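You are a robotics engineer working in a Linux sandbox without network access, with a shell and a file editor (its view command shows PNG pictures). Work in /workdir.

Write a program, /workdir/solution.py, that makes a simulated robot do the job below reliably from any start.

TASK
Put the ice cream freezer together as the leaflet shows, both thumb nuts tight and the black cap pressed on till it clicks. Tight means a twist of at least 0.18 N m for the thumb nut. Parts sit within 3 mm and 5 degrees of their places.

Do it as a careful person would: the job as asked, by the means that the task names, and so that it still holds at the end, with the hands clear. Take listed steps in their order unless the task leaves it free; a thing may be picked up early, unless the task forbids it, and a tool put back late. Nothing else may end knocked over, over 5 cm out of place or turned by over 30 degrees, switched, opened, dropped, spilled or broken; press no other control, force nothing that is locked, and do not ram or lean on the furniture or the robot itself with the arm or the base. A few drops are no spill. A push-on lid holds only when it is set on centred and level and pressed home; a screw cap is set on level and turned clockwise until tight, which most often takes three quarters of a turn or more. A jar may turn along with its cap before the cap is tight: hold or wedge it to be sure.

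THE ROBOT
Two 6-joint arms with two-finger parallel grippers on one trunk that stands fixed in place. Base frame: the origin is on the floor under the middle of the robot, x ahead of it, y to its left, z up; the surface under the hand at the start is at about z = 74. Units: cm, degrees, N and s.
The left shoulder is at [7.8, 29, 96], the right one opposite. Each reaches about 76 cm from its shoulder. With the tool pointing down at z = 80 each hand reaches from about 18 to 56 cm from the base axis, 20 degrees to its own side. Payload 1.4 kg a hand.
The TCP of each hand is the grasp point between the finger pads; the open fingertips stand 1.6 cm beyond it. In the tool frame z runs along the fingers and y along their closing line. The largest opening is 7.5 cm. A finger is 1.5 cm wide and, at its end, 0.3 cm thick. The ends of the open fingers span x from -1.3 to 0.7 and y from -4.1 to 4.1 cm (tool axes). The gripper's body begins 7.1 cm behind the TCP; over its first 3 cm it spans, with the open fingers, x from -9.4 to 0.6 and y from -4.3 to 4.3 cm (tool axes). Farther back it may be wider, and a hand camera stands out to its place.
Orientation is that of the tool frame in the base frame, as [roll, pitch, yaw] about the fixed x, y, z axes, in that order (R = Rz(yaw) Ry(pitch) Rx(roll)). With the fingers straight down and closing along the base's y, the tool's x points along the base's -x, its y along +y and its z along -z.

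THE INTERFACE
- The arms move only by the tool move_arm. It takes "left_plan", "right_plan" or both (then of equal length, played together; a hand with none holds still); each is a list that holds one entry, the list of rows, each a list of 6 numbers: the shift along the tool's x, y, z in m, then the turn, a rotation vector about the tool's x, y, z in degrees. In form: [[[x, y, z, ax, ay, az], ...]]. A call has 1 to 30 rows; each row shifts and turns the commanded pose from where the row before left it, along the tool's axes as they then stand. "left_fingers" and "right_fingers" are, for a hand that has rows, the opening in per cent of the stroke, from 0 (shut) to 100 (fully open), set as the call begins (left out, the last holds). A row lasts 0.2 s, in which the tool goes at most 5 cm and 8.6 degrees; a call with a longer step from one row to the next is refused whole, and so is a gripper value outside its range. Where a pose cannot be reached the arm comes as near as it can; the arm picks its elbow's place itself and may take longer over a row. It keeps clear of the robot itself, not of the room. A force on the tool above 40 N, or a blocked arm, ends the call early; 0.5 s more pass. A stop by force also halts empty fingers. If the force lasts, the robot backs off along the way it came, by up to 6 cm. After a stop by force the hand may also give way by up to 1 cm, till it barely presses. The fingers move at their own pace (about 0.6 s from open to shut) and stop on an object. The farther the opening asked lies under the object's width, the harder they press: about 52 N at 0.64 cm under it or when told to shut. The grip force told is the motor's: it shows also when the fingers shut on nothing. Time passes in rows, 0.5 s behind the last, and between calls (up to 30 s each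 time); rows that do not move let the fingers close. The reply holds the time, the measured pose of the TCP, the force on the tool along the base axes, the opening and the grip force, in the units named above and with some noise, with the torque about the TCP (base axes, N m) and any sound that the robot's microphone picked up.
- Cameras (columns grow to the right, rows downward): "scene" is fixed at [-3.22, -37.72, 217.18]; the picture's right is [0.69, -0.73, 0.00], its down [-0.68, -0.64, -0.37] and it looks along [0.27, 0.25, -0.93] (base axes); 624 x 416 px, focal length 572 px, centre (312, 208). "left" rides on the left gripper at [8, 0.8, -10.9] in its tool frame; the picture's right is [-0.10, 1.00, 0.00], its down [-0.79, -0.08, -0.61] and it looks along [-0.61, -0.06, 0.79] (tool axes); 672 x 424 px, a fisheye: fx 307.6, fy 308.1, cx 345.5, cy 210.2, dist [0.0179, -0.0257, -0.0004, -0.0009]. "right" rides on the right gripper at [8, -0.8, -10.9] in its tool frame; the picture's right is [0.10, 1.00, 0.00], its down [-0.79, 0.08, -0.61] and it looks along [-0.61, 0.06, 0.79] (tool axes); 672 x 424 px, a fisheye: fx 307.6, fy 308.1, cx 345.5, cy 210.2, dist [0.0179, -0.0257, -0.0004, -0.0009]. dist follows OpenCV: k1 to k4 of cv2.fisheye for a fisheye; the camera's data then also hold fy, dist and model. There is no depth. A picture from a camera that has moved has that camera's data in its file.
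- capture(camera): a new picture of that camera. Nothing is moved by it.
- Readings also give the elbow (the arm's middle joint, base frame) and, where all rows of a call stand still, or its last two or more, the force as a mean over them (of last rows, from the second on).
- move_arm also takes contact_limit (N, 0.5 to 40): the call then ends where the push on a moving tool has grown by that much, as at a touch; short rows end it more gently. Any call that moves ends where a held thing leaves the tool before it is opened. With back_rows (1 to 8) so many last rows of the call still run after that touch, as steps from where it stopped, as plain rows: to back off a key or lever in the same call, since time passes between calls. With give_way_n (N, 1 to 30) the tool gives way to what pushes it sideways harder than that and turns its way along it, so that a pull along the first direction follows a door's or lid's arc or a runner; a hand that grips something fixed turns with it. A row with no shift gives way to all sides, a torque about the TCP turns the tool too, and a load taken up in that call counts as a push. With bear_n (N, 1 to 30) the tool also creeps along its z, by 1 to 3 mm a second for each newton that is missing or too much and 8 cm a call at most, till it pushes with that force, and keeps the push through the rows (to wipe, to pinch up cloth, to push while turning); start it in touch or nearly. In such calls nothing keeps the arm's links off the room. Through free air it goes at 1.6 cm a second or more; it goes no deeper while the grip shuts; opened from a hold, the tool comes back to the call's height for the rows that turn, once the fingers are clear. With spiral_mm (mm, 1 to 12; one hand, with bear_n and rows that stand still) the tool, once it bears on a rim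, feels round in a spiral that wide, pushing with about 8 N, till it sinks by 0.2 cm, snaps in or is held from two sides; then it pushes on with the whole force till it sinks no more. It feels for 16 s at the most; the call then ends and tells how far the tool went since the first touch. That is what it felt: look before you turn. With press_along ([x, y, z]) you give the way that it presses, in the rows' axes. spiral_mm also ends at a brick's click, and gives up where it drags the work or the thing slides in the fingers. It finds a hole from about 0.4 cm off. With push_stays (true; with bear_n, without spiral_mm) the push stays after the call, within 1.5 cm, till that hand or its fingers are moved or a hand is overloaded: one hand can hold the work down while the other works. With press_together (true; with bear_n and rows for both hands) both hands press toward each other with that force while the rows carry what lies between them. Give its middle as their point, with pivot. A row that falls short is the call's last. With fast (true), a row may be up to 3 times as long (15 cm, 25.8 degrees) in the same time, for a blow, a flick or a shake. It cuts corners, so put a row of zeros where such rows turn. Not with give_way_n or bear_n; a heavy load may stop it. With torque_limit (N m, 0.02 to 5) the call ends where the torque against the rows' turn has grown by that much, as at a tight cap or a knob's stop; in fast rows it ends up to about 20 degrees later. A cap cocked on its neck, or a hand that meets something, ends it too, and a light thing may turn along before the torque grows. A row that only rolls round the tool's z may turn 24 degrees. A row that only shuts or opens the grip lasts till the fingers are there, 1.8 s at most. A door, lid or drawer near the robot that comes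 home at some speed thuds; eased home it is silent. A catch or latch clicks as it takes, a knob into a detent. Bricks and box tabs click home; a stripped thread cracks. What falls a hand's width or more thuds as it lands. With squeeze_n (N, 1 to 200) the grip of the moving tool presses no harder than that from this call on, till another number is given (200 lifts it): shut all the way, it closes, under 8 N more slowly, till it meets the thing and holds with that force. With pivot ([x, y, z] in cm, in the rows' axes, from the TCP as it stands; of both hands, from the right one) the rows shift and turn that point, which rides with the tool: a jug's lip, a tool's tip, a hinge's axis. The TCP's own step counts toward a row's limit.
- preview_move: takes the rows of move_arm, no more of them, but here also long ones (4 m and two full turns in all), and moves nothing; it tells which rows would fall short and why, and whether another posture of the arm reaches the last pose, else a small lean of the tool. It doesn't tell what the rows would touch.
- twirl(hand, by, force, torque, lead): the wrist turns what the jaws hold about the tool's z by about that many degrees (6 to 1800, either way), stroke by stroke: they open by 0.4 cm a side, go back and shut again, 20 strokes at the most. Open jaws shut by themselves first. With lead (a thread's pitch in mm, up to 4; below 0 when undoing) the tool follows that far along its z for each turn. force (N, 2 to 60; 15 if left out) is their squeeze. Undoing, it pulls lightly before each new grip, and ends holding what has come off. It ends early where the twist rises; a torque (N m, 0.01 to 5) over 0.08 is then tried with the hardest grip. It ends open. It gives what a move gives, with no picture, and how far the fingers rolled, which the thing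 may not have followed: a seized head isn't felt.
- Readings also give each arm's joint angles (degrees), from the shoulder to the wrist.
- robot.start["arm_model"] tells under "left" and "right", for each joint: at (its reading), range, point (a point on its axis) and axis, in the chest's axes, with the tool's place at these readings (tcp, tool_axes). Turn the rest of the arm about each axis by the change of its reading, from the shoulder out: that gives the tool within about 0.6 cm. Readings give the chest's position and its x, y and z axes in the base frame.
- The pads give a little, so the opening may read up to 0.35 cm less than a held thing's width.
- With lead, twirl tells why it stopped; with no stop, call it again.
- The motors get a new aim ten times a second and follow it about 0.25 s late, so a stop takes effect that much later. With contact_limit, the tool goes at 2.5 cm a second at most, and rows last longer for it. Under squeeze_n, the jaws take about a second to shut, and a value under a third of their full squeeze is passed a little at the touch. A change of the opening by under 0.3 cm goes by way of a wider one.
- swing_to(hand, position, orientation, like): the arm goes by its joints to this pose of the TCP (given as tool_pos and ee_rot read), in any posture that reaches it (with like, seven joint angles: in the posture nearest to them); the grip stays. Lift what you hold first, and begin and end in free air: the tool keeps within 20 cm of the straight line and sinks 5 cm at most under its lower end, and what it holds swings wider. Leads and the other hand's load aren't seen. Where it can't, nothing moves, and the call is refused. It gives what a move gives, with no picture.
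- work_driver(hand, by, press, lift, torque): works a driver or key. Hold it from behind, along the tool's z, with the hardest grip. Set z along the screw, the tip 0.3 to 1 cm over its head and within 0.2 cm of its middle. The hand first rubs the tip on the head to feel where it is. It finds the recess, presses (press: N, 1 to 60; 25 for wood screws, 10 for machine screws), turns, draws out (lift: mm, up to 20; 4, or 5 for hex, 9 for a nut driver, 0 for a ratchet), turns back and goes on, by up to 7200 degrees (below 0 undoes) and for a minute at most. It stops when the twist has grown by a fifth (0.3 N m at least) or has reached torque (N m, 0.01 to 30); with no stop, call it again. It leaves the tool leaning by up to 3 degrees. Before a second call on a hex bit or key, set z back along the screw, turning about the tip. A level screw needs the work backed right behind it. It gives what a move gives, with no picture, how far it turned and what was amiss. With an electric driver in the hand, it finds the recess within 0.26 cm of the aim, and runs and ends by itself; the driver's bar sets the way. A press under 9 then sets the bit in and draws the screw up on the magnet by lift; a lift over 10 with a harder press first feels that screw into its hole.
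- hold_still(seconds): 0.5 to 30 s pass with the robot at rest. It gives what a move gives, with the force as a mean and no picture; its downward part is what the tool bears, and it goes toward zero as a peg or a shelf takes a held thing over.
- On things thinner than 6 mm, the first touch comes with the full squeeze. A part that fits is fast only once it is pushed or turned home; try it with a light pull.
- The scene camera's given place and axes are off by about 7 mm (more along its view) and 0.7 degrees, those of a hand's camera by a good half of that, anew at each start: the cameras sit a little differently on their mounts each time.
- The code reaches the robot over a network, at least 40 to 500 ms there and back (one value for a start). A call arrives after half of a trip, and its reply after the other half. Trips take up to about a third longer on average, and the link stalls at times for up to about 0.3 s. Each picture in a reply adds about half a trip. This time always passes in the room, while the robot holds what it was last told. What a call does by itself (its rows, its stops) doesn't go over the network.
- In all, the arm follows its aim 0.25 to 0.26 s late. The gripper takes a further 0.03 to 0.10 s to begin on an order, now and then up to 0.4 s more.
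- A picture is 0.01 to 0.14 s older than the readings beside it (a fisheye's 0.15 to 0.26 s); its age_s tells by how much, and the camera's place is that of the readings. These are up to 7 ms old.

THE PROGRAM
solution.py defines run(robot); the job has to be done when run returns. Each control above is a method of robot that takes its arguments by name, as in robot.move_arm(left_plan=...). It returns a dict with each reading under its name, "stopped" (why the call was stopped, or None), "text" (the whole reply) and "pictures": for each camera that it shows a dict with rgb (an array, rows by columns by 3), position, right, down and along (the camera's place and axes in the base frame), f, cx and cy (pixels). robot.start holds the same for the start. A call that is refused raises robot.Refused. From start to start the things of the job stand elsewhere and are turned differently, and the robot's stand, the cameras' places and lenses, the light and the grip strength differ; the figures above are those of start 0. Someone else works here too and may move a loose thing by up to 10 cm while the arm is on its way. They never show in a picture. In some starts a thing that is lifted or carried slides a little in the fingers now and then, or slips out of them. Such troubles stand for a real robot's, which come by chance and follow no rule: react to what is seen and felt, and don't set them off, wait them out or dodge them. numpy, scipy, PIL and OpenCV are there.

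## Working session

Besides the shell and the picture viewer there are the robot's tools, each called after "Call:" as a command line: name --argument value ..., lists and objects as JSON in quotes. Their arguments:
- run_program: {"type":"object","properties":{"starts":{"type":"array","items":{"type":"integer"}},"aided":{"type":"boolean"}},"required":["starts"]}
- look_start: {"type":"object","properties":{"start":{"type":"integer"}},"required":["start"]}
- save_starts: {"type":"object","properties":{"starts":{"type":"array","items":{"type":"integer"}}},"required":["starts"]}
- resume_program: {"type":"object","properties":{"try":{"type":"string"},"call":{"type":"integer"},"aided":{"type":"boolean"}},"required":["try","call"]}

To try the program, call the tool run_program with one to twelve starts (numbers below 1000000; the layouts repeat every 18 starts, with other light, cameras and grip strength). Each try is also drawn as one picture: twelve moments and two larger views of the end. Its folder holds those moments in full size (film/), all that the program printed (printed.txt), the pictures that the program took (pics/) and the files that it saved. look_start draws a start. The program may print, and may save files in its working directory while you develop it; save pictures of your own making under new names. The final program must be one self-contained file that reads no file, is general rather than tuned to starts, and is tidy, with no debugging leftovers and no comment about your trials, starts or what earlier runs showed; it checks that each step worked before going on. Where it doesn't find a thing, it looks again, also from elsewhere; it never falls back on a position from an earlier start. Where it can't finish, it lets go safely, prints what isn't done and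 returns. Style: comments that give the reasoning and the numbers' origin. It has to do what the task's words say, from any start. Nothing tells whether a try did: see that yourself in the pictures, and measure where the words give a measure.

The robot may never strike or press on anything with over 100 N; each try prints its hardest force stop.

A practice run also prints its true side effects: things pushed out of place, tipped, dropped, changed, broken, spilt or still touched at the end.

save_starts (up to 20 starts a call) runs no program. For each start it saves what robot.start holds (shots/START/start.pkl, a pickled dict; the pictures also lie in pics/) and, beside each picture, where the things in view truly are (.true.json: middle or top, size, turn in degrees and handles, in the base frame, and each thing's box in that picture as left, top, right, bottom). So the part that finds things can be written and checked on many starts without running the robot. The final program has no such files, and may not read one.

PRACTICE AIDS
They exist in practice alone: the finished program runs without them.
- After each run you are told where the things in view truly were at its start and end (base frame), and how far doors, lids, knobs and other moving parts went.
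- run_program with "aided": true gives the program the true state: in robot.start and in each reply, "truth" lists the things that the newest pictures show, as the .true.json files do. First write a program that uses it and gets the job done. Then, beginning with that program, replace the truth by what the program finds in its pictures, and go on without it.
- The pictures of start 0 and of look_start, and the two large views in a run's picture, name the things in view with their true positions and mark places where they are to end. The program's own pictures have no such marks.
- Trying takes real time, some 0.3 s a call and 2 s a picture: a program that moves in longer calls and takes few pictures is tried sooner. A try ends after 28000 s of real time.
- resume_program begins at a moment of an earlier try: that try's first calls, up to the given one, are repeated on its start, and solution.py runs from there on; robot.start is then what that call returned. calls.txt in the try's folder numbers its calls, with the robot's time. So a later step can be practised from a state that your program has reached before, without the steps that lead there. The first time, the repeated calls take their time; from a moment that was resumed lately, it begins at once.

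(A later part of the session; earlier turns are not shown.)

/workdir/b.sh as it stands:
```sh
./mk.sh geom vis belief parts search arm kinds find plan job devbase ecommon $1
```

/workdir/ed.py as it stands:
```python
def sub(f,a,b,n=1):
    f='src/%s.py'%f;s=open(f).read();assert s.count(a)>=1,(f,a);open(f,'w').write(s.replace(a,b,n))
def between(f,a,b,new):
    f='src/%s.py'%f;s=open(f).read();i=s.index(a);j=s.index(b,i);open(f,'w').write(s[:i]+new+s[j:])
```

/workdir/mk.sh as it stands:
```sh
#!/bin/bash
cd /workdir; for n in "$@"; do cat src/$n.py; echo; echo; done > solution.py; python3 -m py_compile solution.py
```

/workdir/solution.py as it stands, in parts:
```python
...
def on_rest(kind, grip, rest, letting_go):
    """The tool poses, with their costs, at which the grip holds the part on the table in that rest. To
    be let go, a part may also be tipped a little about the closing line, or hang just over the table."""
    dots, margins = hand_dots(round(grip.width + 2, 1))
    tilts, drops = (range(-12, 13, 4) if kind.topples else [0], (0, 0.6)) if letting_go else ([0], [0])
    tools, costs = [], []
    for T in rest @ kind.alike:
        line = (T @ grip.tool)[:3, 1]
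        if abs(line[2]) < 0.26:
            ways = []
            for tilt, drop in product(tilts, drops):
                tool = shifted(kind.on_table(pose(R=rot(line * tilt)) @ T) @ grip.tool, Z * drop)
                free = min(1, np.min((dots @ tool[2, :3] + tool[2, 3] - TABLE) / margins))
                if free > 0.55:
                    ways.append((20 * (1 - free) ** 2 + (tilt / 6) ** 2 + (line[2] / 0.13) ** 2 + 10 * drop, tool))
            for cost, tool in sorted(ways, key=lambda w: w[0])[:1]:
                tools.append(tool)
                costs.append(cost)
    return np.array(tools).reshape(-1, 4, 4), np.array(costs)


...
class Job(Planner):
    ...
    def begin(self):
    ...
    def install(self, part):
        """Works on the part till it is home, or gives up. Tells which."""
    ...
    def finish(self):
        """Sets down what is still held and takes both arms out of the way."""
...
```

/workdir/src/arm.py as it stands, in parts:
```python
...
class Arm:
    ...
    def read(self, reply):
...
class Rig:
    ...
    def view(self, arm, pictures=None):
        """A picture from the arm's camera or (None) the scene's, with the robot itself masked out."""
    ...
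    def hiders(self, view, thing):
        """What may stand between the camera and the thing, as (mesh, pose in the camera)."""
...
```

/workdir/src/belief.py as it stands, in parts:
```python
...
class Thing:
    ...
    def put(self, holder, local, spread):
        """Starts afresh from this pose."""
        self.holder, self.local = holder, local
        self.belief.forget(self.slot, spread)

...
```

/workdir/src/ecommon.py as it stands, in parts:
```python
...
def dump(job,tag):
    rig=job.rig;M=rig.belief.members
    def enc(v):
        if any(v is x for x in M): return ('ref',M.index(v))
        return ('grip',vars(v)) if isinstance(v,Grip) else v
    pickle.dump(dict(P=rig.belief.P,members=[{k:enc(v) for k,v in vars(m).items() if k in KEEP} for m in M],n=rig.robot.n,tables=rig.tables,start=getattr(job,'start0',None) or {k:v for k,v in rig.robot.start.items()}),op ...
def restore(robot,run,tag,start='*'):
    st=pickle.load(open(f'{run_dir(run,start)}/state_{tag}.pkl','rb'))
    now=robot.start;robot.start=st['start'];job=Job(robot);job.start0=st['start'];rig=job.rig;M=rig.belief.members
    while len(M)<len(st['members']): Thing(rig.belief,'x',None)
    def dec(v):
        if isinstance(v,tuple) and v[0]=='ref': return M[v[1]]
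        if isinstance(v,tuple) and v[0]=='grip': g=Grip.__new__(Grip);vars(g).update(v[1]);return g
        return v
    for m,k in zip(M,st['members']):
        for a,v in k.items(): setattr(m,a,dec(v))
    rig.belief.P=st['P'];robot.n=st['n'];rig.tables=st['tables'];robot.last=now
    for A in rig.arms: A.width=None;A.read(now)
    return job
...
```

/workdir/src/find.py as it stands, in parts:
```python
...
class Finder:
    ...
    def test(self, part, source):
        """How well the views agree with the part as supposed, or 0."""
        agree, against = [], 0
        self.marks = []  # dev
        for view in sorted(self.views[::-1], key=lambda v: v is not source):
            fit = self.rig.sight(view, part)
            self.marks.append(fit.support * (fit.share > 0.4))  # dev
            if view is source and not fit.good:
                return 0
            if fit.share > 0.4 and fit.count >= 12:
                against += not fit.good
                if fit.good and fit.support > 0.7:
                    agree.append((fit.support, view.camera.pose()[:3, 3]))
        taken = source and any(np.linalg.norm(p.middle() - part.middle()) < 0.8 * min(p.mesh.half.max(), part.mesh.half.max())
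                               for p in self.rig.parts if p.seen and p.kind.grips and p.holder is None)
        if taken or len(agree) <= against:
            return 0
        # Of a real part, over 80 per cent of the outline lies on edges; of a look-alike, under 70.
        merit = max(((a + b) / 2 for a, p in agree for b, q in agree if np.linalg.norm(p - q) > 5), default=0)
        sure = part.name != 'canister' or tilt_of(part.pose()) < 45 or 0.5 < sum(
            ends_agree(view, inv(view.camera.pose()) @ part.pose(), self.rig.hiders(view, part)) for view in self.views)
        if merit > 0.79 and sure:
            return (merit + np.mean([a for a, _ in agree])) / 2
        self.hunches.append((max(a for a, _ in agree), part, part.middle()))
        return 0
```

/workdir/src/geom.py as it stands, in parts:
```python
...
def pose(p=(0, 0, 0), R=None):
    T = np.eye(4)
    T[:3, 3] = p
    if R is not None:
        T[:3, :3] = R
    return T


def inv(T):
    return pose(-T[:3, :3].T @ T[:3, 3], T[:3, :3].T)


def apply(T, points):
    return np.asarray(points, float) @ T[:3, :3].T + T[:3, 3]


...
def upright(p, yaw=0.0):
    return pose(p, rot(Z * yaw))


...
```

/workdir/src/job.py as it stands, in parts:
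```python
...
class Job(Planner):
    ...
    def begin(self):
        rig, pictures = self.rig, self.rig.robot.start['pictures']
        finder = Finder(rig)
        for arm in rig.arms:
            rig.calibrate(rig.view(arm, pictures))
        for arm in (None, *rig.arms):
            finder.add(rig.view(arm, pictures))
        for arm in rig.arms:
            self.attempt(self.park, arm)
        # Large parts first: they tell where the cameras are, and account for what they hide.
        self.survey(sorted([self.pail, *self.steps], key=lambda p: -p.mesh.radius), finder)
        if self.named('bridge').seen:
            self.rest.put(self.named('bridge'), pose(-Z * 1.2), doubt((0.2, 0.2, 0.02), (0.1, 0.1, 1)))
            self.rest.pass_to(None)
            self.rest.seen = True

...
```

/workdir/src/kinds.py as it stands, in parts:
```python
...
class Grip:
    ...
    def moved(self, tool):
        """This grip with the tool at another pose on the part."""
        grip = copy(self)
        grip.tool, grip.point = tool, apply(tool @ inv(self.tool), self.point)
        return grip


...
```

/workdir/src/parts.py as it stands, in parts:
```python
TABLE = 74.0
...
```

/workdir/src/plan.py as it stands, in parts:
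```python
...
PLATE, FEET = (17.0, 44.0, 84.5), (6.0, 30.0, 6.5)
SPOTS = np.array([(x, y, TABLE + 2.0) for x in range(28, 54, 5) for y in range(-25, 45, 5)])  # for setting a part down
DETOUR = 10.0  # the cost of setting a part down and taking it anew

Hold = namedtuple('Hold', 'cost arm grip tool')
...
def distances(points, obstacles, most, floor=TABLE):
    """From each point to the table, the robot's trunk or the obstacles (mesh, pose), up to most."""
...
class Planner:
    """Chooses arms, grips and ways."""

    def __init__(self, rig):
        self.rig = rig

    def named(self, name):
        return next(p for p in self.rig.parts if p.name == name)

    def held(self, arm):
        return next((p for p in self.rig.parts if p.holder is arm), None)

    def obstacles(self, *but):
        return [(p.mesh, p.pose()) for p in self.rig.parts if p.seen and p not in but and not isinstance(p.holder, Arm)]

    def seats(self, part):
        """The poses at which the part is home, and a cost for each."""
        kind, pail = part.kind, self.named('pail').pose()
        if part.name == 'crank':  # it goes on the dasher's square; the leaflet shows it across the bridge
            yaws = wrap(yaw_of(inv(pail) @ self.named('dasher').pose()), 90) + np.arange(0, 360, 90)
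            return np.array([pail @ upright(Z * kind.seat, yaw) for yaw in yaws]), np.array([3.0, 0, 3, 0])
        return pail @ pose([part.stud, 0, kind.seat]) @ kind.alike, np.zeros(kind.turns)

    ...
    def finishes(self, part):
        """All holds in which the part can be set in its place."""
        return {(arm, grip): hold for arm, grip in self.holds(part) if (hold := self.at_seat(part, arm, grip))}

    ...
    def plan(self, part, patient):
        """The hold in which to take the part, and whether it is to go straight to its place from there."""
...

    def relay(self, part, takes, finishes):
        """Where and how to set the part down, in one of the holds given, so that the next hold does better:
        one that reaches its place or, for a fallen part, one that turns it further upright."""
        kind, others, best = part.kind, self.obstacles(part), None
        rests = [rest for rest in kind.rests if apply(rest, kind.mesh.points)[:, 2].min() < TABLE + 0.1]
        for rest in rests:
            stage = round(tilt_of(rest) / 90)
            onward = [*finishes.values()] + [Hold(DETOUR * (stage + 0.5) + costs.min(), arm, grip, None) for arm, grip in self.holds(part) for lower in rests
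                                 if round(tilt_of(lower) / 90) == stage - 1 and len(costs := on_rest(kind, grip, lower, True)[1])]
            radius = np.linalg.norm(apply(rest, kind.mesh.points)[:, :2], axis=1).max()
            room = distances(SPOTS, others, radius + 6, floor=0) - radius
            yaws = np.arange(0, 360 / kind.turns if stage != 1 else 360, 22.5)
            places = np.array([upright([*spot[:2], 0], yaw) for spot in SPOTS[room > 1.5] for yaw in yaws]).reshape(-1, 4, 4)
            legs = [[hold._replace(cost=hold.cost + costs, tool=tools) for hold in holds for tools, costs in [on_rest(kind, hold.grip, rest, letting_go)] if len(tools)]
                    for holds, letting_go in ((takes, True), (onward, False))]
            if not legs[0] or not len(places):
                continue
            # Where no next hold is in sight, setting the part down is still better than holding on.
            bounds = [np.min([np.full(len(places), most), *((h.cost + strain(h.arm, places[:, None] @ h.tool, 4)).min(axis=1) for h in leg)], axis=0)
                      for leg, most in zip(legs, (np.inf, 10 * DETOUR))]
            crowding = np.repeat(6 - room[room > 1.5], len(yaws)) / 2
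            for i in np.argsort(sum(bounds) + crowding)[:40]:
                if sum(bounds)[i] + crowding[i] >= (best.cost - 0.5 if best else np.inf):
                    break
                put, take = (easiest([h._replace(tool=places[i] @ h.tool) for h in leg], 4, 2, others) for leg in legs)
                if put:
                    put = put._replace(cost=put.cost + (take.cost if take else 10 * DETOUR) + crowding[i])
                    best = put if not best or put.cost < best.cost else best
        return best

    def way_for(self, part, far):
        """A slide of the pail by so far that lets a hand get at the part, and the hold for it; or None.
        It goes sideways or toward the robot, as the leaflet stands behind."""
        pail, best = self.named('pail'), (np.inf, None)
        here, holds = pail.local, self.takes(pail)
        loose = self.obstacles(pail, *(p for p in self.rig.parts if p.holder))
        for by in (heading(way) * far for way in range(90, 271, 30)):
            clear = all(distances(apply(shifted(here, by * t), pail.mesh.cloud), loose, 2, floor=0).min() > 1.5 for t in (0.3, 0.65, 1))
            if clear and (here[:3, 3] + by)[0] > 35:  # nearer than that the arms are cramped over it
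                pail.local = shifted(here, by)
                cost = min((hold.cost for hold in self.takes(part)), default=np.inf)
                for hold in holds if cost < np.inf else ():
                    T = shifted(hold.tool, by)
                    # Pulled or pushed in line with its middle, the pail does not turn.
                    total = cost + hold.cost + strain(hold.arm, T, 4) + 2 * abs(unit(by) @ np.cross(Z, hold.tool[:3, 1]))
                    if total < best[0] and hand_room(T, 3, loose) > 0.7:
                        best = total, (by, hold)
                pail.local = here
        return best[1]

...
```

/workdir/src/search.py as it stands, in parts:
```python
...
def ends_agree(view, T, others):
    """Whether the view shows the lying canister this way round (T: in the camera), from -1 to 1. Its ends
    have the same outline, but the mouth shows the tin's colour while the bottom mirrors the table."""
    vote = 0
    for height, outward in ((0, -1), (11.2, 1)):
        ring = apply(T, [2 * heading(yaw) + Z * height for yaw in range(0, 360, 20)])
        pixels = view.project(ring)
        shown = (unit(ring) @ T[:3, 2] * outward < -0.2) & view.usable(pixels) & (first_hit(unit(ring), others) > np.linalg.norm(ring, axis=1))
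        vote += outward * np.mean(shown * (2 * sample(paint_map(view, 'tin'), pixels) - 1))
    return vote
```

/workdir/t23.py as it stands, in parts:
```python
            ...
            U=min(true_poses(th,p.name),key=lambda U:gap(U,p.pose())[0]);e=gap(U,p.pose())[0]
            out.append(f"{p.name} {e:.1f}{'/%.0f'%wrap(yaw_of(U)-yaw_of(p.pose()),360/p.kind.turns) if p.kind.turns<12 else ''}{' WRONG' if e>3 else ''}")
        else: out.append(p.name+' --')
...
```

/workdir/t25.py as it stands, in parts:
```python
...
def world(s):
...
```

View /tmp/m.png

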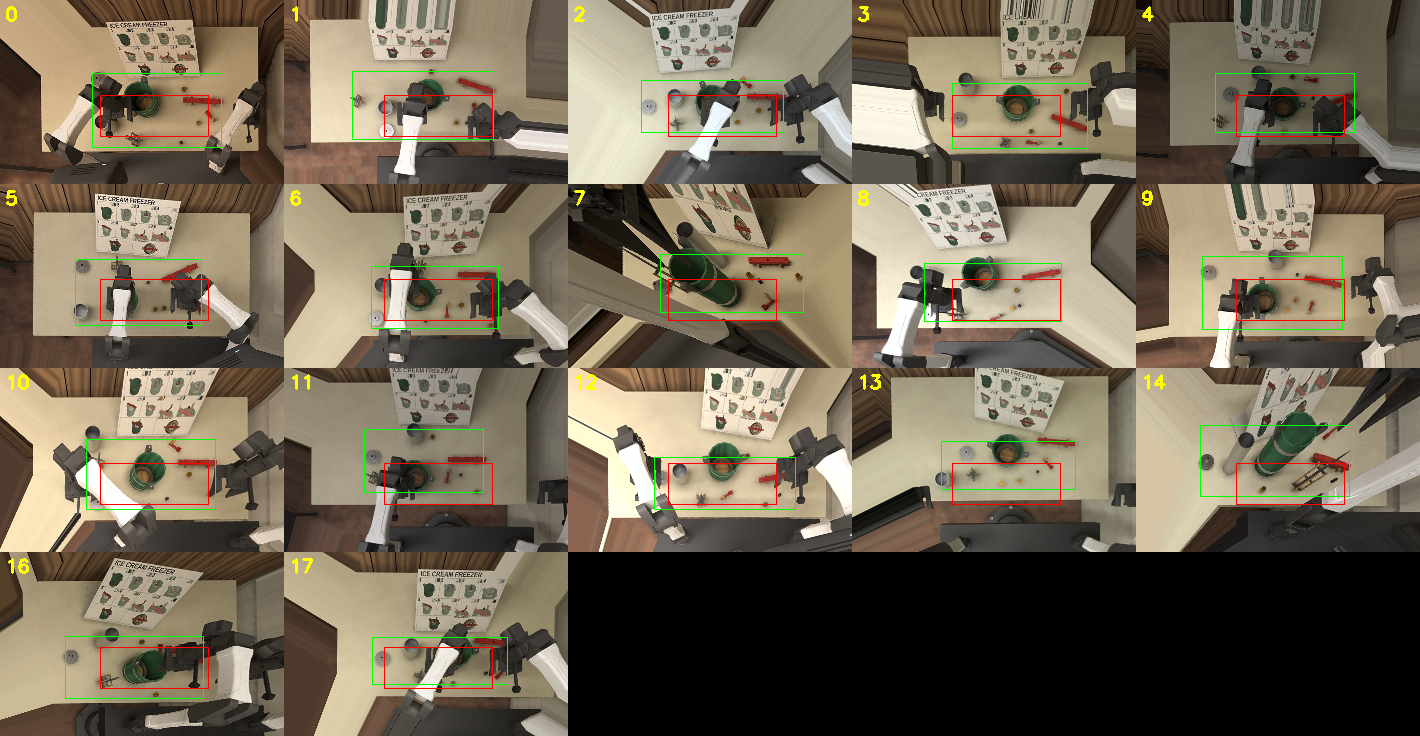

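```bash
cd /workdir && cat > /tmp/p.py <<'E'
from ed import *
sub('plan',"SPOTS = np.array([(x, y, TABLE + 2.0) for x in range(28, 54, 5) for y in range(-25, 45, 5)])  # for setting a part down\n",
"SPOTS = [(x, y, 0) for x in range(27, 56, 4) for y in range(-35, 56, 5)]  # for setting a part down, where there is table\n")
sub('plan','''    """Chooses arms, grips and ways."""

    def __init__(self, rig):
        self.rig = rig
''','''    """Chooses arms, grips and ways. table: two corners of an area that is known to be table."""

    def __init__(self, rig):
        self.rig, self.table = rig, np.zeros((2, 2))
''')
between('plan',"            radius = np.linalg.norm(apply(rest","            legs = [","""            places, room = self.free_places(kind, rest, others)
""")
sub('plan',"crowding = np.repeat(6 - room[room > 1.5], len(yaws)) / 2","crowding = (6 - room) / 2")
sub('plan',"    def relay(self, part, takes, finishes):",'''    def free_places(self, kind, rest, others):
        """Shifts and yaws that take a part in this rest to free places on the table, and the room (cm) at each."""
        yaws = np.arange(0, 360 / kind.turns if abs(rest[2, 2]) > 0.9 else 360, 22.5)
        places = np.array([upright(spot, yaw) for spot in SPOTS for yaw in yaws])
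        footprint = np.unique(np.round(apply(rest, kind.mesh.cloud)[:, :2] / 1.5), axis=0) * 1.5
        points = footprint @ places[:, :2, :2].transpose(0, 2, 1) + places[:, None, :2, 3]
        inside = np.all((points > self.table[0] - 1) & (points < self.table[1] + 1), axis=(1, 2))
        # Low down are the small parts, higher up the pail's ears overhang.
        room = np.min([distances(np.insert(points.reshape(-1, 2), 2, TABLE + height, axis=1), others, 6, floor=0).reshape(len(places), -1)
                       for height in (1, 13)], axis=(0, 2))
        return places[inside & (room > 2)], room[inside & (room > 2)]

    def relay(self, part, takes, finishes):''')
sub('plan',"""            if clear and (here[:3, 3] + by)[0] > 35:  # nearer than that the arms are cramped over it
""","""            if clear and (here[:3, 3] + by)[0] > max(35, self.table[0, 0] + 5):  # nearer than 35 the arms are cramped over it
""")
sub('job',"""        if self.named('bridge').seen:
""","""        # The table's edge is not looked for: as far as the parts stand, there is table.
        points = [point[:2] for mesh, T in self.obstacles() for point in apply(T, mesh.points)]
        if points:
            self.table = np.array([np.min(points, axis=0), np.max(points, axis=0)])
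        if self.named('bridge').seen:
""")
between('find',"        # Of a real part","        self.hunches.append","""        merit = max(((a + b) / 2 for a, p in agree for b, q in agree if np.linalg.norm(p - q) > 5), default=0)
        # Of a real part, over 80 per cent of the outline lies on edges; of a look-alike, under 70. But the
        # canister's wall mirrors the table and hardly shows against it, so there its ends decide.
        if part.name == 'canister':
            sure = merit and sum(ends_agree(view, inv(view.camera.pose()) @ part.pose(), self.rig.hiders(view, part)) for view in self.views) > 0.5
        else:
            sure = merit > 0.79
        if sure:
            return (merit + np.mean([a for a, _ in agree])) / 2
""")
sub('search','Whether the view shows the lying canister this way round','Whether the view shows the canister this way round')
sub('ecommon',"n=rig.robot.n,tables=rig.tables,","n=rig.robot.n,table=job.table,tables=rig.tables,")
sub('ecommon',"rig.tables=st['tables'];","rig.tables=st['tables'];job.table=st.get('table',np.array([[25.,-30],[60,50]]));")
E
PYTHONPATH=. python3 /tmp/p.py; ./b.sh m1; cat t25.py; cat t26.py
```

```text
# planner over all layouts (true poses), with parts put home one after the other
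from dev import *
exec(src('geom','vis','belief','parts','search','arm','kinds','find','plan','devbase'))
def world(s):
    st=pickle.load(open(f'shots/{s}/start.pkl','rb'))
    class R: start=st;n=0
    rig=Rig(R);th=all_truth(s)
    for n in ['pail','canister','dasher','lid','bridge','nut','crank','cap']:
        for T in true_poses(th,n):
            p=Part(rig.belief,n);p.put(None,T,np.zeros(6));p.seen=True;rig.parts.append(p)
    pl=Planner(rig);p=Part(rig.belief,'rest');p.put(None,shifted(pl.named('bridge').pose(),-Z*1.2),np.zeros(6));p.seen=True;rig.parts.append(p)
    nuts=[p for p in rig.parts if p.name=='nut'];nuts[0].stud=STUD;nuts[1].stud=-STUD
    return rig,pl
def lean(T): return 180-tilt_of(T)
def solve(rig,pl,p):
    out=''
    for k in range(5):
        t=time.time()
        try: h,direct=pl.plan(p,True)
        except Trouble as e: return out+' FAIL'
        out+=f' {h.arm.side[0]}{h.cost:.0f}/{lean(h.tool):.0f}'
        if direct: return out
        g=h.grip.moved(inv(p.pose())@h.tool)
        put=pl.relay(p,[Hold(0,h.arm,g,None)],pl.finishes(p));T=put.tool@inv(g.tool)
        rest=min((r@S for r in p.kind.rests[p.name=='bridge':] for S in p.kind.alike),key=lambda R:np.linalg.norm(R[2,:3]-T[2,:3]))
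        m=apply(T,p.mesh.middle);p.put(None,upright([*m[:2],0],yaw_of(T@inv(rest)))@rest,np.zeros(6))
        out+=f'>({m[0]:.0f},{m[1]:.0f},t{tilt_of(T):.0f},l{lean(put.tool):.0f})'
    return out+' LOOP'
if __name__=='__main__':
  for s in map(int,sys.argv[1:]):
    rig,pl=world(s);out=[];t0=time.time()
    for p in rig.parts[1:-1]:
        t=time.time();out.append(p.name+solve(rig,pl,p)+f' [{time.time()-t:.0f}s]')
        p.put(pl.named('pail'),inv(pl.named('pail').pose())@pl.seats(p)[0][1],np.zeros(6))
    print(s,' | '.join(out),flush=True)
from t25 import *
for s in map(int,sys.argv[1:]):
    rig,pl=world(s);out=[];rng=np.random.default_rng(s)
    for p in rig.parts[1:-1]:
        m=p.middle()
        for rest in p.kind.rests[1:]:
            for k in range(100):
                p.put(None,upright([*(m[:2]+rng.normal(size=2)*4),0],rng.uniform(0,360))@rest,np.zeros(6))
                if distances(apply(p.pose(),p.mesh.cloud),pl.obstacles(p),1,floor=0).min()>0.4 and p.middle()[0]>22: break
            t=time.time();q=p.middle();print(s,p.name,f't{tilt_of(rest):.0f} ({q[0]:.0f},{q[1]:.0f},{np.degrees(np.arctan2(*p.pose()[1::-1,2])):.0f})',solve(rig,pl,p),f' [{time.time()-t:.0f}s]',flush=True)
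        p.put(pl.named('pail'),inv(pl.named('pail').pose())@pl.seats(p)[0][1],np.zeros(6))
```

```bash
cd /workdir && python3 - <<'E'
s=open('t25.py').read()
s=s.replace("    return rig,pl\n","    P=np.vstack([apply(T,m.points) for m,T in pl.obstacles()])[:,:2];pl.table=np.array([P.min(0),P.max(0)])\n    return rig,pl\n",1)
open('t25.py','w').write(s)
E
cat > t50.py <<'E'
from t25 import *
for s in map(int,sys.argv[1:]):
    rig,pl=world(s);out=[]
    for p in rig.parts[1:-1]:
        t=time.time()
        try:
            h,_=pl.plan(p,True);put=pl.relay(p,[Hold(0,h.arm,h.grip.moved(inv(p.pose())@h.tool),None)],pl.finishes(p))
            out.append(f'{p.name} '+(f'{put.cost:.0f}' if put else 'NONE')+f' [{time.time()-t:.0f}]')
        except Trouble: out.append(p.name+' NOTAKE')
        p.put(pl.named('pail'),inv(pl.named('pail').pose())@pl.seats(p)[0][1],np.zeros(6));p.seen=True
    print(s,' | '.join(out),flush=True)
E
(python3 t25.py 0 1 2 3 4 5 6 7 8 9 10 11 12 13 14 16 17 > /tmp/a.txt 2>&1 &  python3 t50.py 0 1 2 3 4 5 6 7 8 9 10 11 12 13 14 16 17 > /tmp/b.txt 2>&1; wait); cat /tmp/a.txt /tmp/b.txt
```

```text
0 canister l0/12 [1s] | dasher l0/16 [1s] | lid l1/24 [0s] | bridge l7/48 [2s] | nut l3/40 [0s] | nut l2/24 [0s] | crank r3/40 [1s] | cap l0/8 [0s]
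1 canister l0/16 [0s] | dasher l1/16 [0s] | lid l0/16 [0s] | bridge r5/40 [1s] | nut l17/48 [3s] | nut l1/8 [0s] | crank l3/40 [1s] | cap l0/12 [0s]
2 canister l0/12 [0s] | dasher l0/16 [0s] | lid l0/8 [0s] | bridge r4/40 [2s] | nut l2/24 [0s] | nut l1/0 [0s] | crank r6/40 [0s] | cap r2/40 [0s]
3 canister l0/16 [0s] | dasher r1/24 [0s] | lid l0/16 [0s] | bridge r2/16 [2s] | nut r1/8 [0s] | nut l1/0 [1s] | crank l1/16 [1s] | cap l2/32 [0s]
4 canister l1/24 [0s] | dasher l0/16 [0s] | lid l0/8 [0s] | bridge r4/40 [2s] | nut l4/40 [0s] | nut l3/16 [1s] | crank r14/40>(35,-5,t0,l40) l1/8 [5s] | cap r1/36 [1s]
5 canister l0/4 [0s] | dasher l1/24 [0s] | lid l1/32 [0s] | bridge l3/40 [1s] | nut l1/0 [0s] | nut l1/0 [0s] | crank r11/0>(27,-5,t0,l0) l1/0 [5s] | cap l0/8 [0s]
6 canister l0/8 [0s] | dasher l1/20 [0s] | lid l0/0 [0s] | bridge r5/40 [2s] | nut l1/8 [0s] | nut l2/28 [0s] | crank l1/8 [1s] | cap l2/8 [1s]
7 canister l2/40 [0s] | dasher l1/20 [0s] | lid l0/16 [0s] | bridge r10/16 [2s] | nut r3/36 [0s] | nut r1/8 [0s] | crank l2/32 [1s] | cap r0/20 [0s]
8 canister l0/20 [0s] | dasher l1/24 [0s] | lid l0/16 [0s] | bridge l6/48 [1s] | nut l1/0 [0s] | nut l3/32 [0s] | crank l2/24 [1s] | cap l0/16 [0s]
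9 canister l1/28 [0s] | dasher l0/8 [0s] | lid l1/24 [0s] | bridge l8/41 [2s] | nut l3/20 [1s] | nut l1/0 [0s] | crank l2/8 [1s] | cap l1/24 [0s]
10 canister l1/36 [0s] | dasher l0/12 [0s] | lid l0/8 [0s] | bridge r6/40 [2s] | nut r2/24 [0s] | nut l3/36 [0s] | crank r13/32>(43,-5,t0,l32) l1/8 [5s] | cap l0/4 [1s]
11 canister l2/44 [0s] | dasher l0/16 [0s] | lid l1/24 [0s] | bridge r5/40 [2s] | nut l2/20 [0s] | nut l4/44 [0s] | crank l0/8 [1s] | cap l0/20 [0s]
12 canister l0/16 [0s] | dasher l1/20 [0s] | lid l0/16 [0s] | bridge l5/40 [2s] | nut l1/16 [0s] | nut r2/20 [0s] | crank l4/16 [1s] | cap l2/36 [0s]
13 canister l1/32 [0s] | dasher l2/40 [0s] | lid l1/32 [0s] | bridge r12/35 [1s] | nut l2/28 [0s] | nut r2/28 [0s] | crank r12/0>(43,-20,t0,l0) l1/32 [4s] | cap l1/32 [0s]
14 canister l0/20 [0s] | dasher l1/24 [0s] | lid l1/24 [0s] | bridge r20/8>(39,5,t0,l8) l7/16 [4s] | nut l2/24 [0s] | nut l2/20 [0s] | crank r17/56>(43,5,t4,l52) l0/16 [4s] | cap l2/36 [0s]
16 canister l0/12 [0s] | dasher l0/8 [0s] | lid l0/8 [0s] | bridge r3/32 [2s] | nut l2/12 [0s] | nut l1/0 [0s] | crank l2/24 [1s] | cap l1/20 [0s]
17 canister l0/20 [0s] | dasher l1/24 [0s] | lid l0/16 [0s] | bridge r3/24 [2s] | nut r1/12 [0s] | nut l2/0 [0s] | crank r2/24 [1s] | cap r1/24 [0s]
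0 canister 0 [4] | dasher 0 [2] | lid 1 [0] | bridge NONE [3] | nut 3 [2] | nut 1 [3] | crank 3 [2] | cap 0 [3]
1 canister 0 [3] | dasher 1 [2] | lid 0 [0] | bridge 12 [3] | nut 3 [5] | nut 1 [3] | crank 2 [3] | cap 0 [3]
2 canister 0 [3] | dasher 0 [2] | lid 0 [0] | bridge 11 [3] | nut 2 [3] | nut 1 [3] | crank 2 [2] | cap 1 [3]
3 canister 1 [4] | dasher 1 [2] | lid 0 [0] | bridge 9 [3] | nut 1 [3] | nut 1 [3] | crank 1 [2] | cap 1 [3]
4 canister 0 [3] | dasher 0 [2] | lid 0 [0] | bridge 11 [3] | nut 2 [3] | nut 2 [3] | crank 2 [4] | cap 1 [3]
5 canister 0 [3] | dasher 0 [2] | lid 1 [0] | bridge 9 [3] | nut 1 [3] | nut 1 [2] | crank 1 [4] | cap 0 [3]
6 canister 0 [3] | dasher 0 [2] | lid 0 [0] | bridge 12 [3] | nut 1 [3] | nut 1 [2] | crank 0 [2] | cap 1 [3]
7 canister 2 [3] | dasher 1 [2] | lid 0 [0] | bridge NONE [3] | nut 3 [2] | nut 1 [2] | crank 1 [2] | cap 1 [3]
8 canister 1 [2] | dasher 1 [1] | lid 0 [0] | bridge NONE [1] | nut 1 [1] | nut 3 [1] | crank 2 [1] | cap 0 [2]
9 canister 1 [1] | dasher 0 [1] | lid 0 [0] | bridge NONE [1] | nut 2 [1] | nut 1 [1] | crank 1 [1] | cap 0 [2]
10 canister 1 [1] | dasher 0 [1] | lid 0 [0] | bridge 10 [1] | nut 2 [1] | nut 2 [1] | crank 2 [2] | cap 0 [2]
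11 canister 2 [1] | dasher 0 [1] | lid 0 [0] | bridge NONE [1] | nut 1 [1] | nut 2 [1] | crank 0 [1] | cap 0 [2]
12 canister 0 [2] | dasher 1 [1] | lid 0 [0] | bridge 10 [2] | nut 1 [1] | nut 2 [1] | crank 1 [1] | cap 1 [2]
13 canister 2 [1] | dasher 3 [1] | lid 2 [0] | bridge NONE [1] | nut 3 [1] | nut 3 [1] | crank 2 [2] | cap 2 [2]
14 canister 1 [1] | dasher 1 [1] | lid 1 [0] | bridge 8 [1] | nut 2 [1] | nut 2 [1] | crank 2 [2] | cap 1 [2]
16 canister 0 [2] | dasher 0 [1] | lid 0 [0] | bridge 10 [2] | nut 1 [1] | nut 1 [1] | crank 1 [1] | cap 0 [2]
17 canister 1 [2] | dasher 1 [1] | lid 1 [0] | bridge 14 [2] | nut 1 [1] | nut 1 [1] | crank 2 [1] | cap 1 [2]
```

```bash
cd /workdir && python3 - <<'E'
from ed import *
sub('plan',"(0, 0.6)) if letting_go","(0, 0.6, 1.2)) if letting_go")
E
cat > src/head.py <<'E'
"""Puts the ice cream freezer together in the leaflet's order: canister, dasher, lid, bridge, both
thumb nuts, crank and cap.

The parts fit with about 1 mm of play, while the arms' readings are off by some millimetres and
degrees. So everything is steered by sight: models of the parts are laid on the pictures' edges, and
one Kalman filter holds the parts' poses together with the errors of the arms and the cameras. Each
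part is looked at before it is taken, in the hand, over its place and after it is let go; a part
that was moved, has slid or has fallen is looked for and taken anew.

Lengths are in cm and angles in degrees unless said otherwise. A pose is a 4 x 4 matrix.
"""
E
cat > src/main.py <<'E'
def run(robot):
    job = Job(robot)
    job.begin()
    for part in job.steps:
        if not job.install(part):
            break
    job.finish()
    missing = [part.name for part in job.steps if not part.home]
    print('Not done: ' + ', '.join(missing) if missing else 'The freezer is put together.')
E
cat > final.sh <<'E'
#!/bin/bash
cd /workdir; python3 - <<'P'
import re
s=open('src/head.py').read()+'\n\n'.join(open(f'src/{n}.py').read().rstrip('\n')+'\n' for n in 'geom vis belief parts search arm kinds find plan job main'.split())
s=''.join(l for l in s.splitlines(True) if not l.rstrip().endswith('# dev'))
open('solution.py','w').write(s)
P
python3 -m py_compile solution.py && wc solution.py
E
chmod +x final.sh; python3 t50.py 0 7 8 9 11 13; ./b.sh m1
```

```text
0 canister 0 [3] | dasher 0 [1] | lid 1 [0] | bridge 16 [2] | nut 3 [2] | nut 1 [2] | crank 3 [2] | cap 0 [2]
7 canister 2 [2] | dasher 1 [1] | lid 0 [0] | bridge 21 [1] | nut 3 [2] | nut 1 [2] | crank 1 [2] | cap 1 [3]
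8 canister 1 [2] | dasher 1 [1] | lid 0 [0] | bridge 17 [1] | nut 1 [2] | nut 3 [2] | crank 2 [1] | cap 0 [2]
9 canister 1 [2] | dasher 0 [1] | lid 0 [0] | bridge 16 [2] | nut 2 [2] | nut 1 [2] | crank 1 [2] | cap 0 [2]
11 canister 2 [2] | dasher 0 [1] | lid 0 [0] | bridge NONE [2] | nut 1 [2] | nut 2 [2] | crank 0 [2] | cap 0 [2]
13 canister 2 [2] | dasher 3 [1] | lid 2 [0] | bridge 25 [1] | nut 3 [2] | nut 3 [2] | crank 2 [3] | cap 2 [2]
```

Call:
run_program --starts '[12,14,31,28,22,19]' --aided true

```text
start 12: the program ran to its end; ended at 2536 s after 366 calls; force stops 0; side effects: none; picture: runs/035_start12/film.png
truly, at the start (base frame, cm): freezer pail middle [47.2, 7.8, 81.9], turned 92.0 degrees; cream canister middle [41.8, 31.2, 79.6], turned -95.0 degrees; dasher middle [28.0, 19.8, 81.9], turned -132.0 degrees; canister lid middle [42.1, 43.6, 75.2], turned -32.0 degrees; bridge middle [42.4, -25.3, 75.7], turned -78.0 degrees; crank middle [31.8, 4.7, 76.5], turned 124.0 degrees; thumb nut middle [26.3, -18.4, 74.7], turned 45.0 degrees; thumb nut middle [54.7, -7.5, 74.7], turned -172.0 degrees; crank cap middle [32.0, -26.7, 74.9], turned -7.0 degrees; bridge rest middle [42.4, -25.3, 74.6], turned -78.0 degrees
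truly, at the end (base frame, cm): freezer pail middle [47.2, 7.8, 81.9], turned 92.0 degrees; cream canister middle [39.5, 36.9, 80.1], turned -96.0 degrees; dasher middle [28.0, 19.8, 81.9], turned -132.0 degrees; canister lid middle [42.1, 43.5, 75.2], turned -32.0 degrees; bridge middle [42.4, -25.3, 75.7], turned -78.0 degrees; crank middle [31.8, 4.7, 76.5], turned 124.0 degrees; thumb nut middle [26.3, -18.4, 74.7], turned 45.0 degrees; thumb nut middle [54.7, -7.5, 74.7], turned -172.0 degrees; crank cap middle [32.0, -26.7, 74.9], turned -7.0 degrees; bridge rest middle [42.4, -25.3, 74.6], turned -78.0 degrees

start 14: the program ran to its end; ended at 1403 s after 663 calls; force stops 0; side effects: none; picture: runs/035_start14/film.png
truly, at the start (base frame, cm): freezer pail middle [53.5, 20.3, 81.9], turned -91.0 degrees; cream canister middle [50.9, 43.2, 79.6], turned -2.0 degrees; dasher middle [39.7, 2.2, 81.9], turned 47.0 degrees; canister lid middle [54.3, 57.0, 75.2], turned -35.0 degrees; bridge middle [53.8, -17.2, 75.7], turned -108.0 degrees; crank middle [72.5, -18.1, 76.5], turned -50.0 degrees; thumb nut middle [37.6, 23.6, 74.7], turned 22.0 degrees; thumb nut middle [34.3, -16.4, 74.7], turned -17.0 degrees; crank cap middle [43.6, -20.2, 74.9], turned 80.0 degrees
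truly, at the end (base frame, cm): freezer pail middle [53.5, 20.3, 81.9], turned -92.0 degrees; cream canister middle [53.4, 20.3, 80.8], turned -34.0 degrees; dasher middle [53.4, 20.3, 83.5], turned 88.0 degrees; canister lid middle [53.4, 20.3, 87.0], turned -72.0 degrees; bridge middle [53.5, 20.3, 88.8], turned 88.0 degrees; thumb nut middle [53.8, 30.2, 89.8], turned -37.0 degrees; thumb nut middle [53.2, 10.4, 89.8], turned -64.0 degrees; crank cap middle [43.6, -20.2, 74.9], turned 80.0 degrees

start 31: the program ran to its end; ended at 1239 s after 609 calls; force stops 0; side effects: none; picture: runs/035_start31/film.png
truly, at the start (base frame, cm): freezer pail middle [55.9, 6.5, 81.9], turned 74.0 degrees; cream canister middle [41.0, 42.2, 79.6], turned 99.0 degrees; dasher middle [43.9, 26.3, 81.9], turned -177.0 degrees; canister lid middle [57.6, 30.4, 75.2], turned 8.0 degrees; bridge middle [63.3, -23.0, 75.7], turned -96.0 degrees; crank middle [50.7, -18.1, 76.5], turned 44.0 degrees; thumb nut middle [39.3, 9.8, 74.7], turned -120.0 degrees; thumb nut middle [40.7, -0.9, 74.7], turned -131.0 degrees; crank cap middle [45.9, -11.9, 74.9], turned -102.0 degrees
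truly, at the end (base frame, cm): freezer pail middle [55.9, 6.5, 81.9], turned 74.0 degrees; cream canister middle [55.8, 6.4, 80.8], turned 51.0 degrees; canister lid middle [55.9, 6.4, 87.0], turned -22.0 degrees; bridge middle [55.9, 6.5, 88.8], turned -105.0 degrees; crank middle [58.8, 5.7, 91.6], turned -15.0 degrees; thumb nut middle [58.6, 16.0, 89.8], turned -136.0 degrees; thumb nut middle [53.2, -3.1, 89.8], turned -180.0 degrees; crank cap middle [55.9, 6.4, 91.4], turned -91.0 degrees

start 28: the program ran to its end; ended at 1133 s after 516 calls; force stops 0; side effects: none; picture: runs/035_start28/film.png
truly, at the start (base frame, cm): freezer pail middle [43.9, 15.0, 81.9], turned -177.0 degrees; cream canister middle [63.4, 44.2, 79.6], turned 176.0 degrees; dasher middle [50.7, 40.9, 81.9], turned -10.0 degrees; canister lid middle [29.2, 41.4, 75.2], turned 178.0 degrees; bridge middle [52.5, -18.0, 75.7], turned -91.0 degrees; crank middle [62.5, -5.0, 76.5], turned 55.0 degrees; thumb nut middle [45.9, -13.4, 74.7], turned -44.0 degrees; thumb nut middle [33.9, -26.0, 74.7], turned -35.0 degrees; crank cap middle [31.4, -0.1, 74.9], turned -146.0 degrees; bridge rest middle [52.5, -18.0, 74.6], turned -91.0 degrees
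truly, at the end (base frame, cm): freezer pail middle [43.9, 15.1, 81.9], turned -178.0 degrees; cream canister middle [44.1, 15.0, 80.8], turned 139.0 degrees; canister lid middle [44.0, 14.9, 87.0], turned 107.0 degrees; bridge middle [43.9, 15.0, 88.8], turned -178.0 degrees; crank middle [44.1, 11.9, 91.6], turned -87.0 degrees; thumb nut middle [34.0, 14.6, 89.8], turned -27.0 degrees; thumb nut middle [53.8, 15.5, 89.8], turned -33.0 degrees; crank cap middle [44.0, 14.9, 91.4], turned -125.0 degrees

start 22: the program ran to its end; ended at 1084 s after 509 calls; force stops 0; side effects: none; picture: runs/035_start22/film.png
truly, at the start (base frame, cm): freezer pail middle [45.2, 12.6, 81.9], turned -96.0 degrees; cream canister middle [62.2, 25.8, 79.6], turned 9.0 degrees; dasher middle [37.3, 48.8, 81.9], turned -97.0 degrees; canister lid middle [54.0, 43.6, 75.2], turned -137.0 degrees; bridge middle [49.1, -19.7, 75.7], turned -71.0 degrees; crank middle [62.0, -4.2, 76.5], turned 85.0 degrees; thumb nut middle [63.9, 6.7, 74.7], turned -72.0 degrees; thumb nut middle [31.7, 12.3, 74.7], turned 76.0 degrees; crank cap middle [51.3, -5.5, 74.9], turned -44.0 degrees; bridge rest middle [49.1, -19.7, 74.6], turned -71.0 degrees
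truly, at the end (base frame, cm): freezer pail middle [45.2, 12.5, 81.9], turned -96.0 degrees; cream canister middle [45.3, 12.5, 80.8], turned -17.0 degrees; canister lid middle [45.2, 12.6, 87.0], turned -179.0 degrees; bridge middle [45.2, 12.6, 88.8], turned 84.0 degrees; crank middle [42.2, 12.9, 91.6], turned 175.0 degrees; thumb nut middle [44.1, 2.7, 89.8], turned -88.0 degrees; thumb nut middle [46.3, 22.4, 89.8], turned 59.0 degrees; crank cap middle [45.2, 12.5, 91.4], turned -50.0 degrees

start 19: the program ran to its end; ended at 861 s after 556 calls; force stops 0; side effects: none; picture: runs/035_start19/film.png
truly, at the start (base frame, cm): freezer pail middle [49.4, 15.7, 81.9], turned -102.0 degrees; cream canister middle [43.2, 38.8, 79.6], turned 37.0 degrees; dasher middle [47.9, 55.4, 81.9], turned 158.0 degrees; canister lid middle [30.7, 39.0, 75.2], turned -178.0 degrees; bridge middle [56.9, -14.2, 75.7], turned -109.0 degrees; crank middle [42.9, -13.3, 76.5], turned -180.0 degrees; thumb nut middle [65.7, 12.4, 74.7], turned 66.0 degrees; thumb nut middle [35.4, -2.5, 74.7], turned 1.0 degrees; crank cap middle [35.2, -8.9, 74.9], turned -79.0 degrees; bridge rest middle [56.9, -14.2, 74.6], turned -109.0 degrees
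truly, at the end (base frame, cm): freezer pail middle [49.4, 15.7, 81.9], turned -102.0 degrees; cream canister middle [49.6, 15.7, 80.8], turned 8.0 degrees; dasher middle [49.5, 15.6, 83.5], turned 77.0 degrees; canister lid middle [49.6, 15.7, 87.0], turned 120.0 degrees; bridge middle [49.4, 15.6, 88.8], turned -10.0 degrees; crank middle [42.9, -13.3, 76.5], turned -180.0 degrees; thumb nut middle [65.7, 12.4, 74.7], turned 66.0 degrees; thumb nut middle [39.4, 17.5, 88.3], turned -150.0 degrees; crank cap middle [35.2, -8.9, 74.9], turned -79.0 degrees
```

```bash
cd /workdir; cat brief.sh; echo; grep -vE "^ +(try) " runs/035_start12/dbg.txt | cut -c1-200 | head -70
```

```text
#!/bin/bash
for d in /workdir/runs/$(printf %03d $1)_start${2:-*}; do echo "##### $d"; grep -v '     try\|  see \|truth \|stroke \|turned to\|in hand\|lifted\|   gate\|at grip\|=== state\|tighten\|   start \|torque grew\|   sunk \|press 8\|heard.: .snap' $d/dbg.txt | cut -c1-170 | awk '/^PICK|^FIT|^SCREW|released/{printf "%s | ", ($1=="released"? "rel" $3 $4 $5 $6 : $1 " " $2 " " $3 " " $4 " " $5 " " $6 " " $7); if($1=="released")print ""; next}{print}' ; done

  survey 0 missing []
=== state begun at call 3
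PICK canister left cost 0.3 lean 16 [40.9  35.09 84.91]
  see 5 left pail 609:0.87/1.3, canister 303:0.82/1.2, lid 186:0.80/0.9
  see 7 left pail 525:0.82/1.1, canister 336:0.82/1.0
  see 9 left pail 488:0.85/1.3, canister 370:0.83/1.3
at grip left # 12 true [40.77 35.07 85.03] err [ 0.   -0.01  0.11] [ 0.11 -0.02  0.1 ] F [ 0.1 -0.3 -2.4] [ 0.02 -0.02  0.  ] w 2.5 0.1
  see 15 left pail 501:0.82/1.0, canister 337:0.83/1.2
lifted left # 15 true [40.29 35.05 87.07]  F [ 1.4 -0.6 -4.8] [ 0.05 -0.04  0.03] w 0.36 52.3
   in hand moved [-0.12 -0.19  0.07 -0.94 -0.33 -1.84]
      truth cream canister [41.1, 31.0, 81.7] -97.0 1 [76.0, 87.4]
FIT canister cost 0.1 lean 16
   # 16 move_arm stopped in row 8 (left hand): the held thing left the tool; the commanded pose is now the measured one {'stopped in row 8 (left hand)': 'the held thing left the tool; the commanded po
the canister left the fingers
  survey 0 missing ['canister']
  survey 1 missing ['canister']
  survey 2 missing ['canister']
  survey 3 missing ['canister']
  survey 4 missing ['canister']
  survey 5 missing []
PICK canister left cost 12.7 lean 80 [74.23 19.23 82.44]
  see 39 left canister!! 113:0.48/2.8, lid 81:0.93/2.3
the canister is not where it was
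  survey 0 missing ['canister']
  survey 1 missing ['canister']
  survey 2 missing ['canister']
  survey 3 missing ['canister']
  survey 4 missing ['canister']
  survey 5 missing ['canister']
  survey 6 missing ['canister']
  survey 7 missing ['canister']
  survey 8 missing ['canister']
  survey 9 missing ['canister']
  survey 10 missing ['canister']
  survey 11 missing ['canister']
  survey 12 missing ['canister']
  survey 13 missing ['canister']
  survey 0 missing ['canister']
  survey 1 missing ['canister']
  survey 2 missing ['canister']
  survey 3 missing ['canister']
  survey 4 missing []
PICK canister left cost 16.9 lean 91 [73.67 18.45 82.05]
  see 106 left canister 185:0.57/3.0J
  see 108 left canister!! 280:0.44/3.0
the canister is not where it was
  survey 0 missing ['canister']
  survey 1 missing ['canister']
  survey 2 missing ['canister']
  survey 3 missing ['canister']
  survey 4 missing []
PICK canister left cost 17.6 lean 77 [74.18 19.36 81.79]
  see 128 left canister!! 114:0.48/2.0J, lid 32:0.94/0.9
the canister is not where it was
  survey 0 missing ['canister']
  survey 1 missing ['canister']
  survey 2 missing ['canister']
  survey 3 missing ['canister']
  survey 4 missing ['canister']
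  survey 5 missing ['canister']
  survey 6 missing ['canister']
  survey 7 missing ['canister']
  survey 8 missing ['canister']
  survey 9 missing ['canister']
  survey 10 missing []
PICK canister left cost 18.2 lean 69 [71.57 -1.48 81.54]
  see 167 left pail 566:0.96/2.5, canister!! 144:0.42/2.8J
the canister is not where it was
  survey 0 missing ['canister']
  survey 1 missing ['canister']
```

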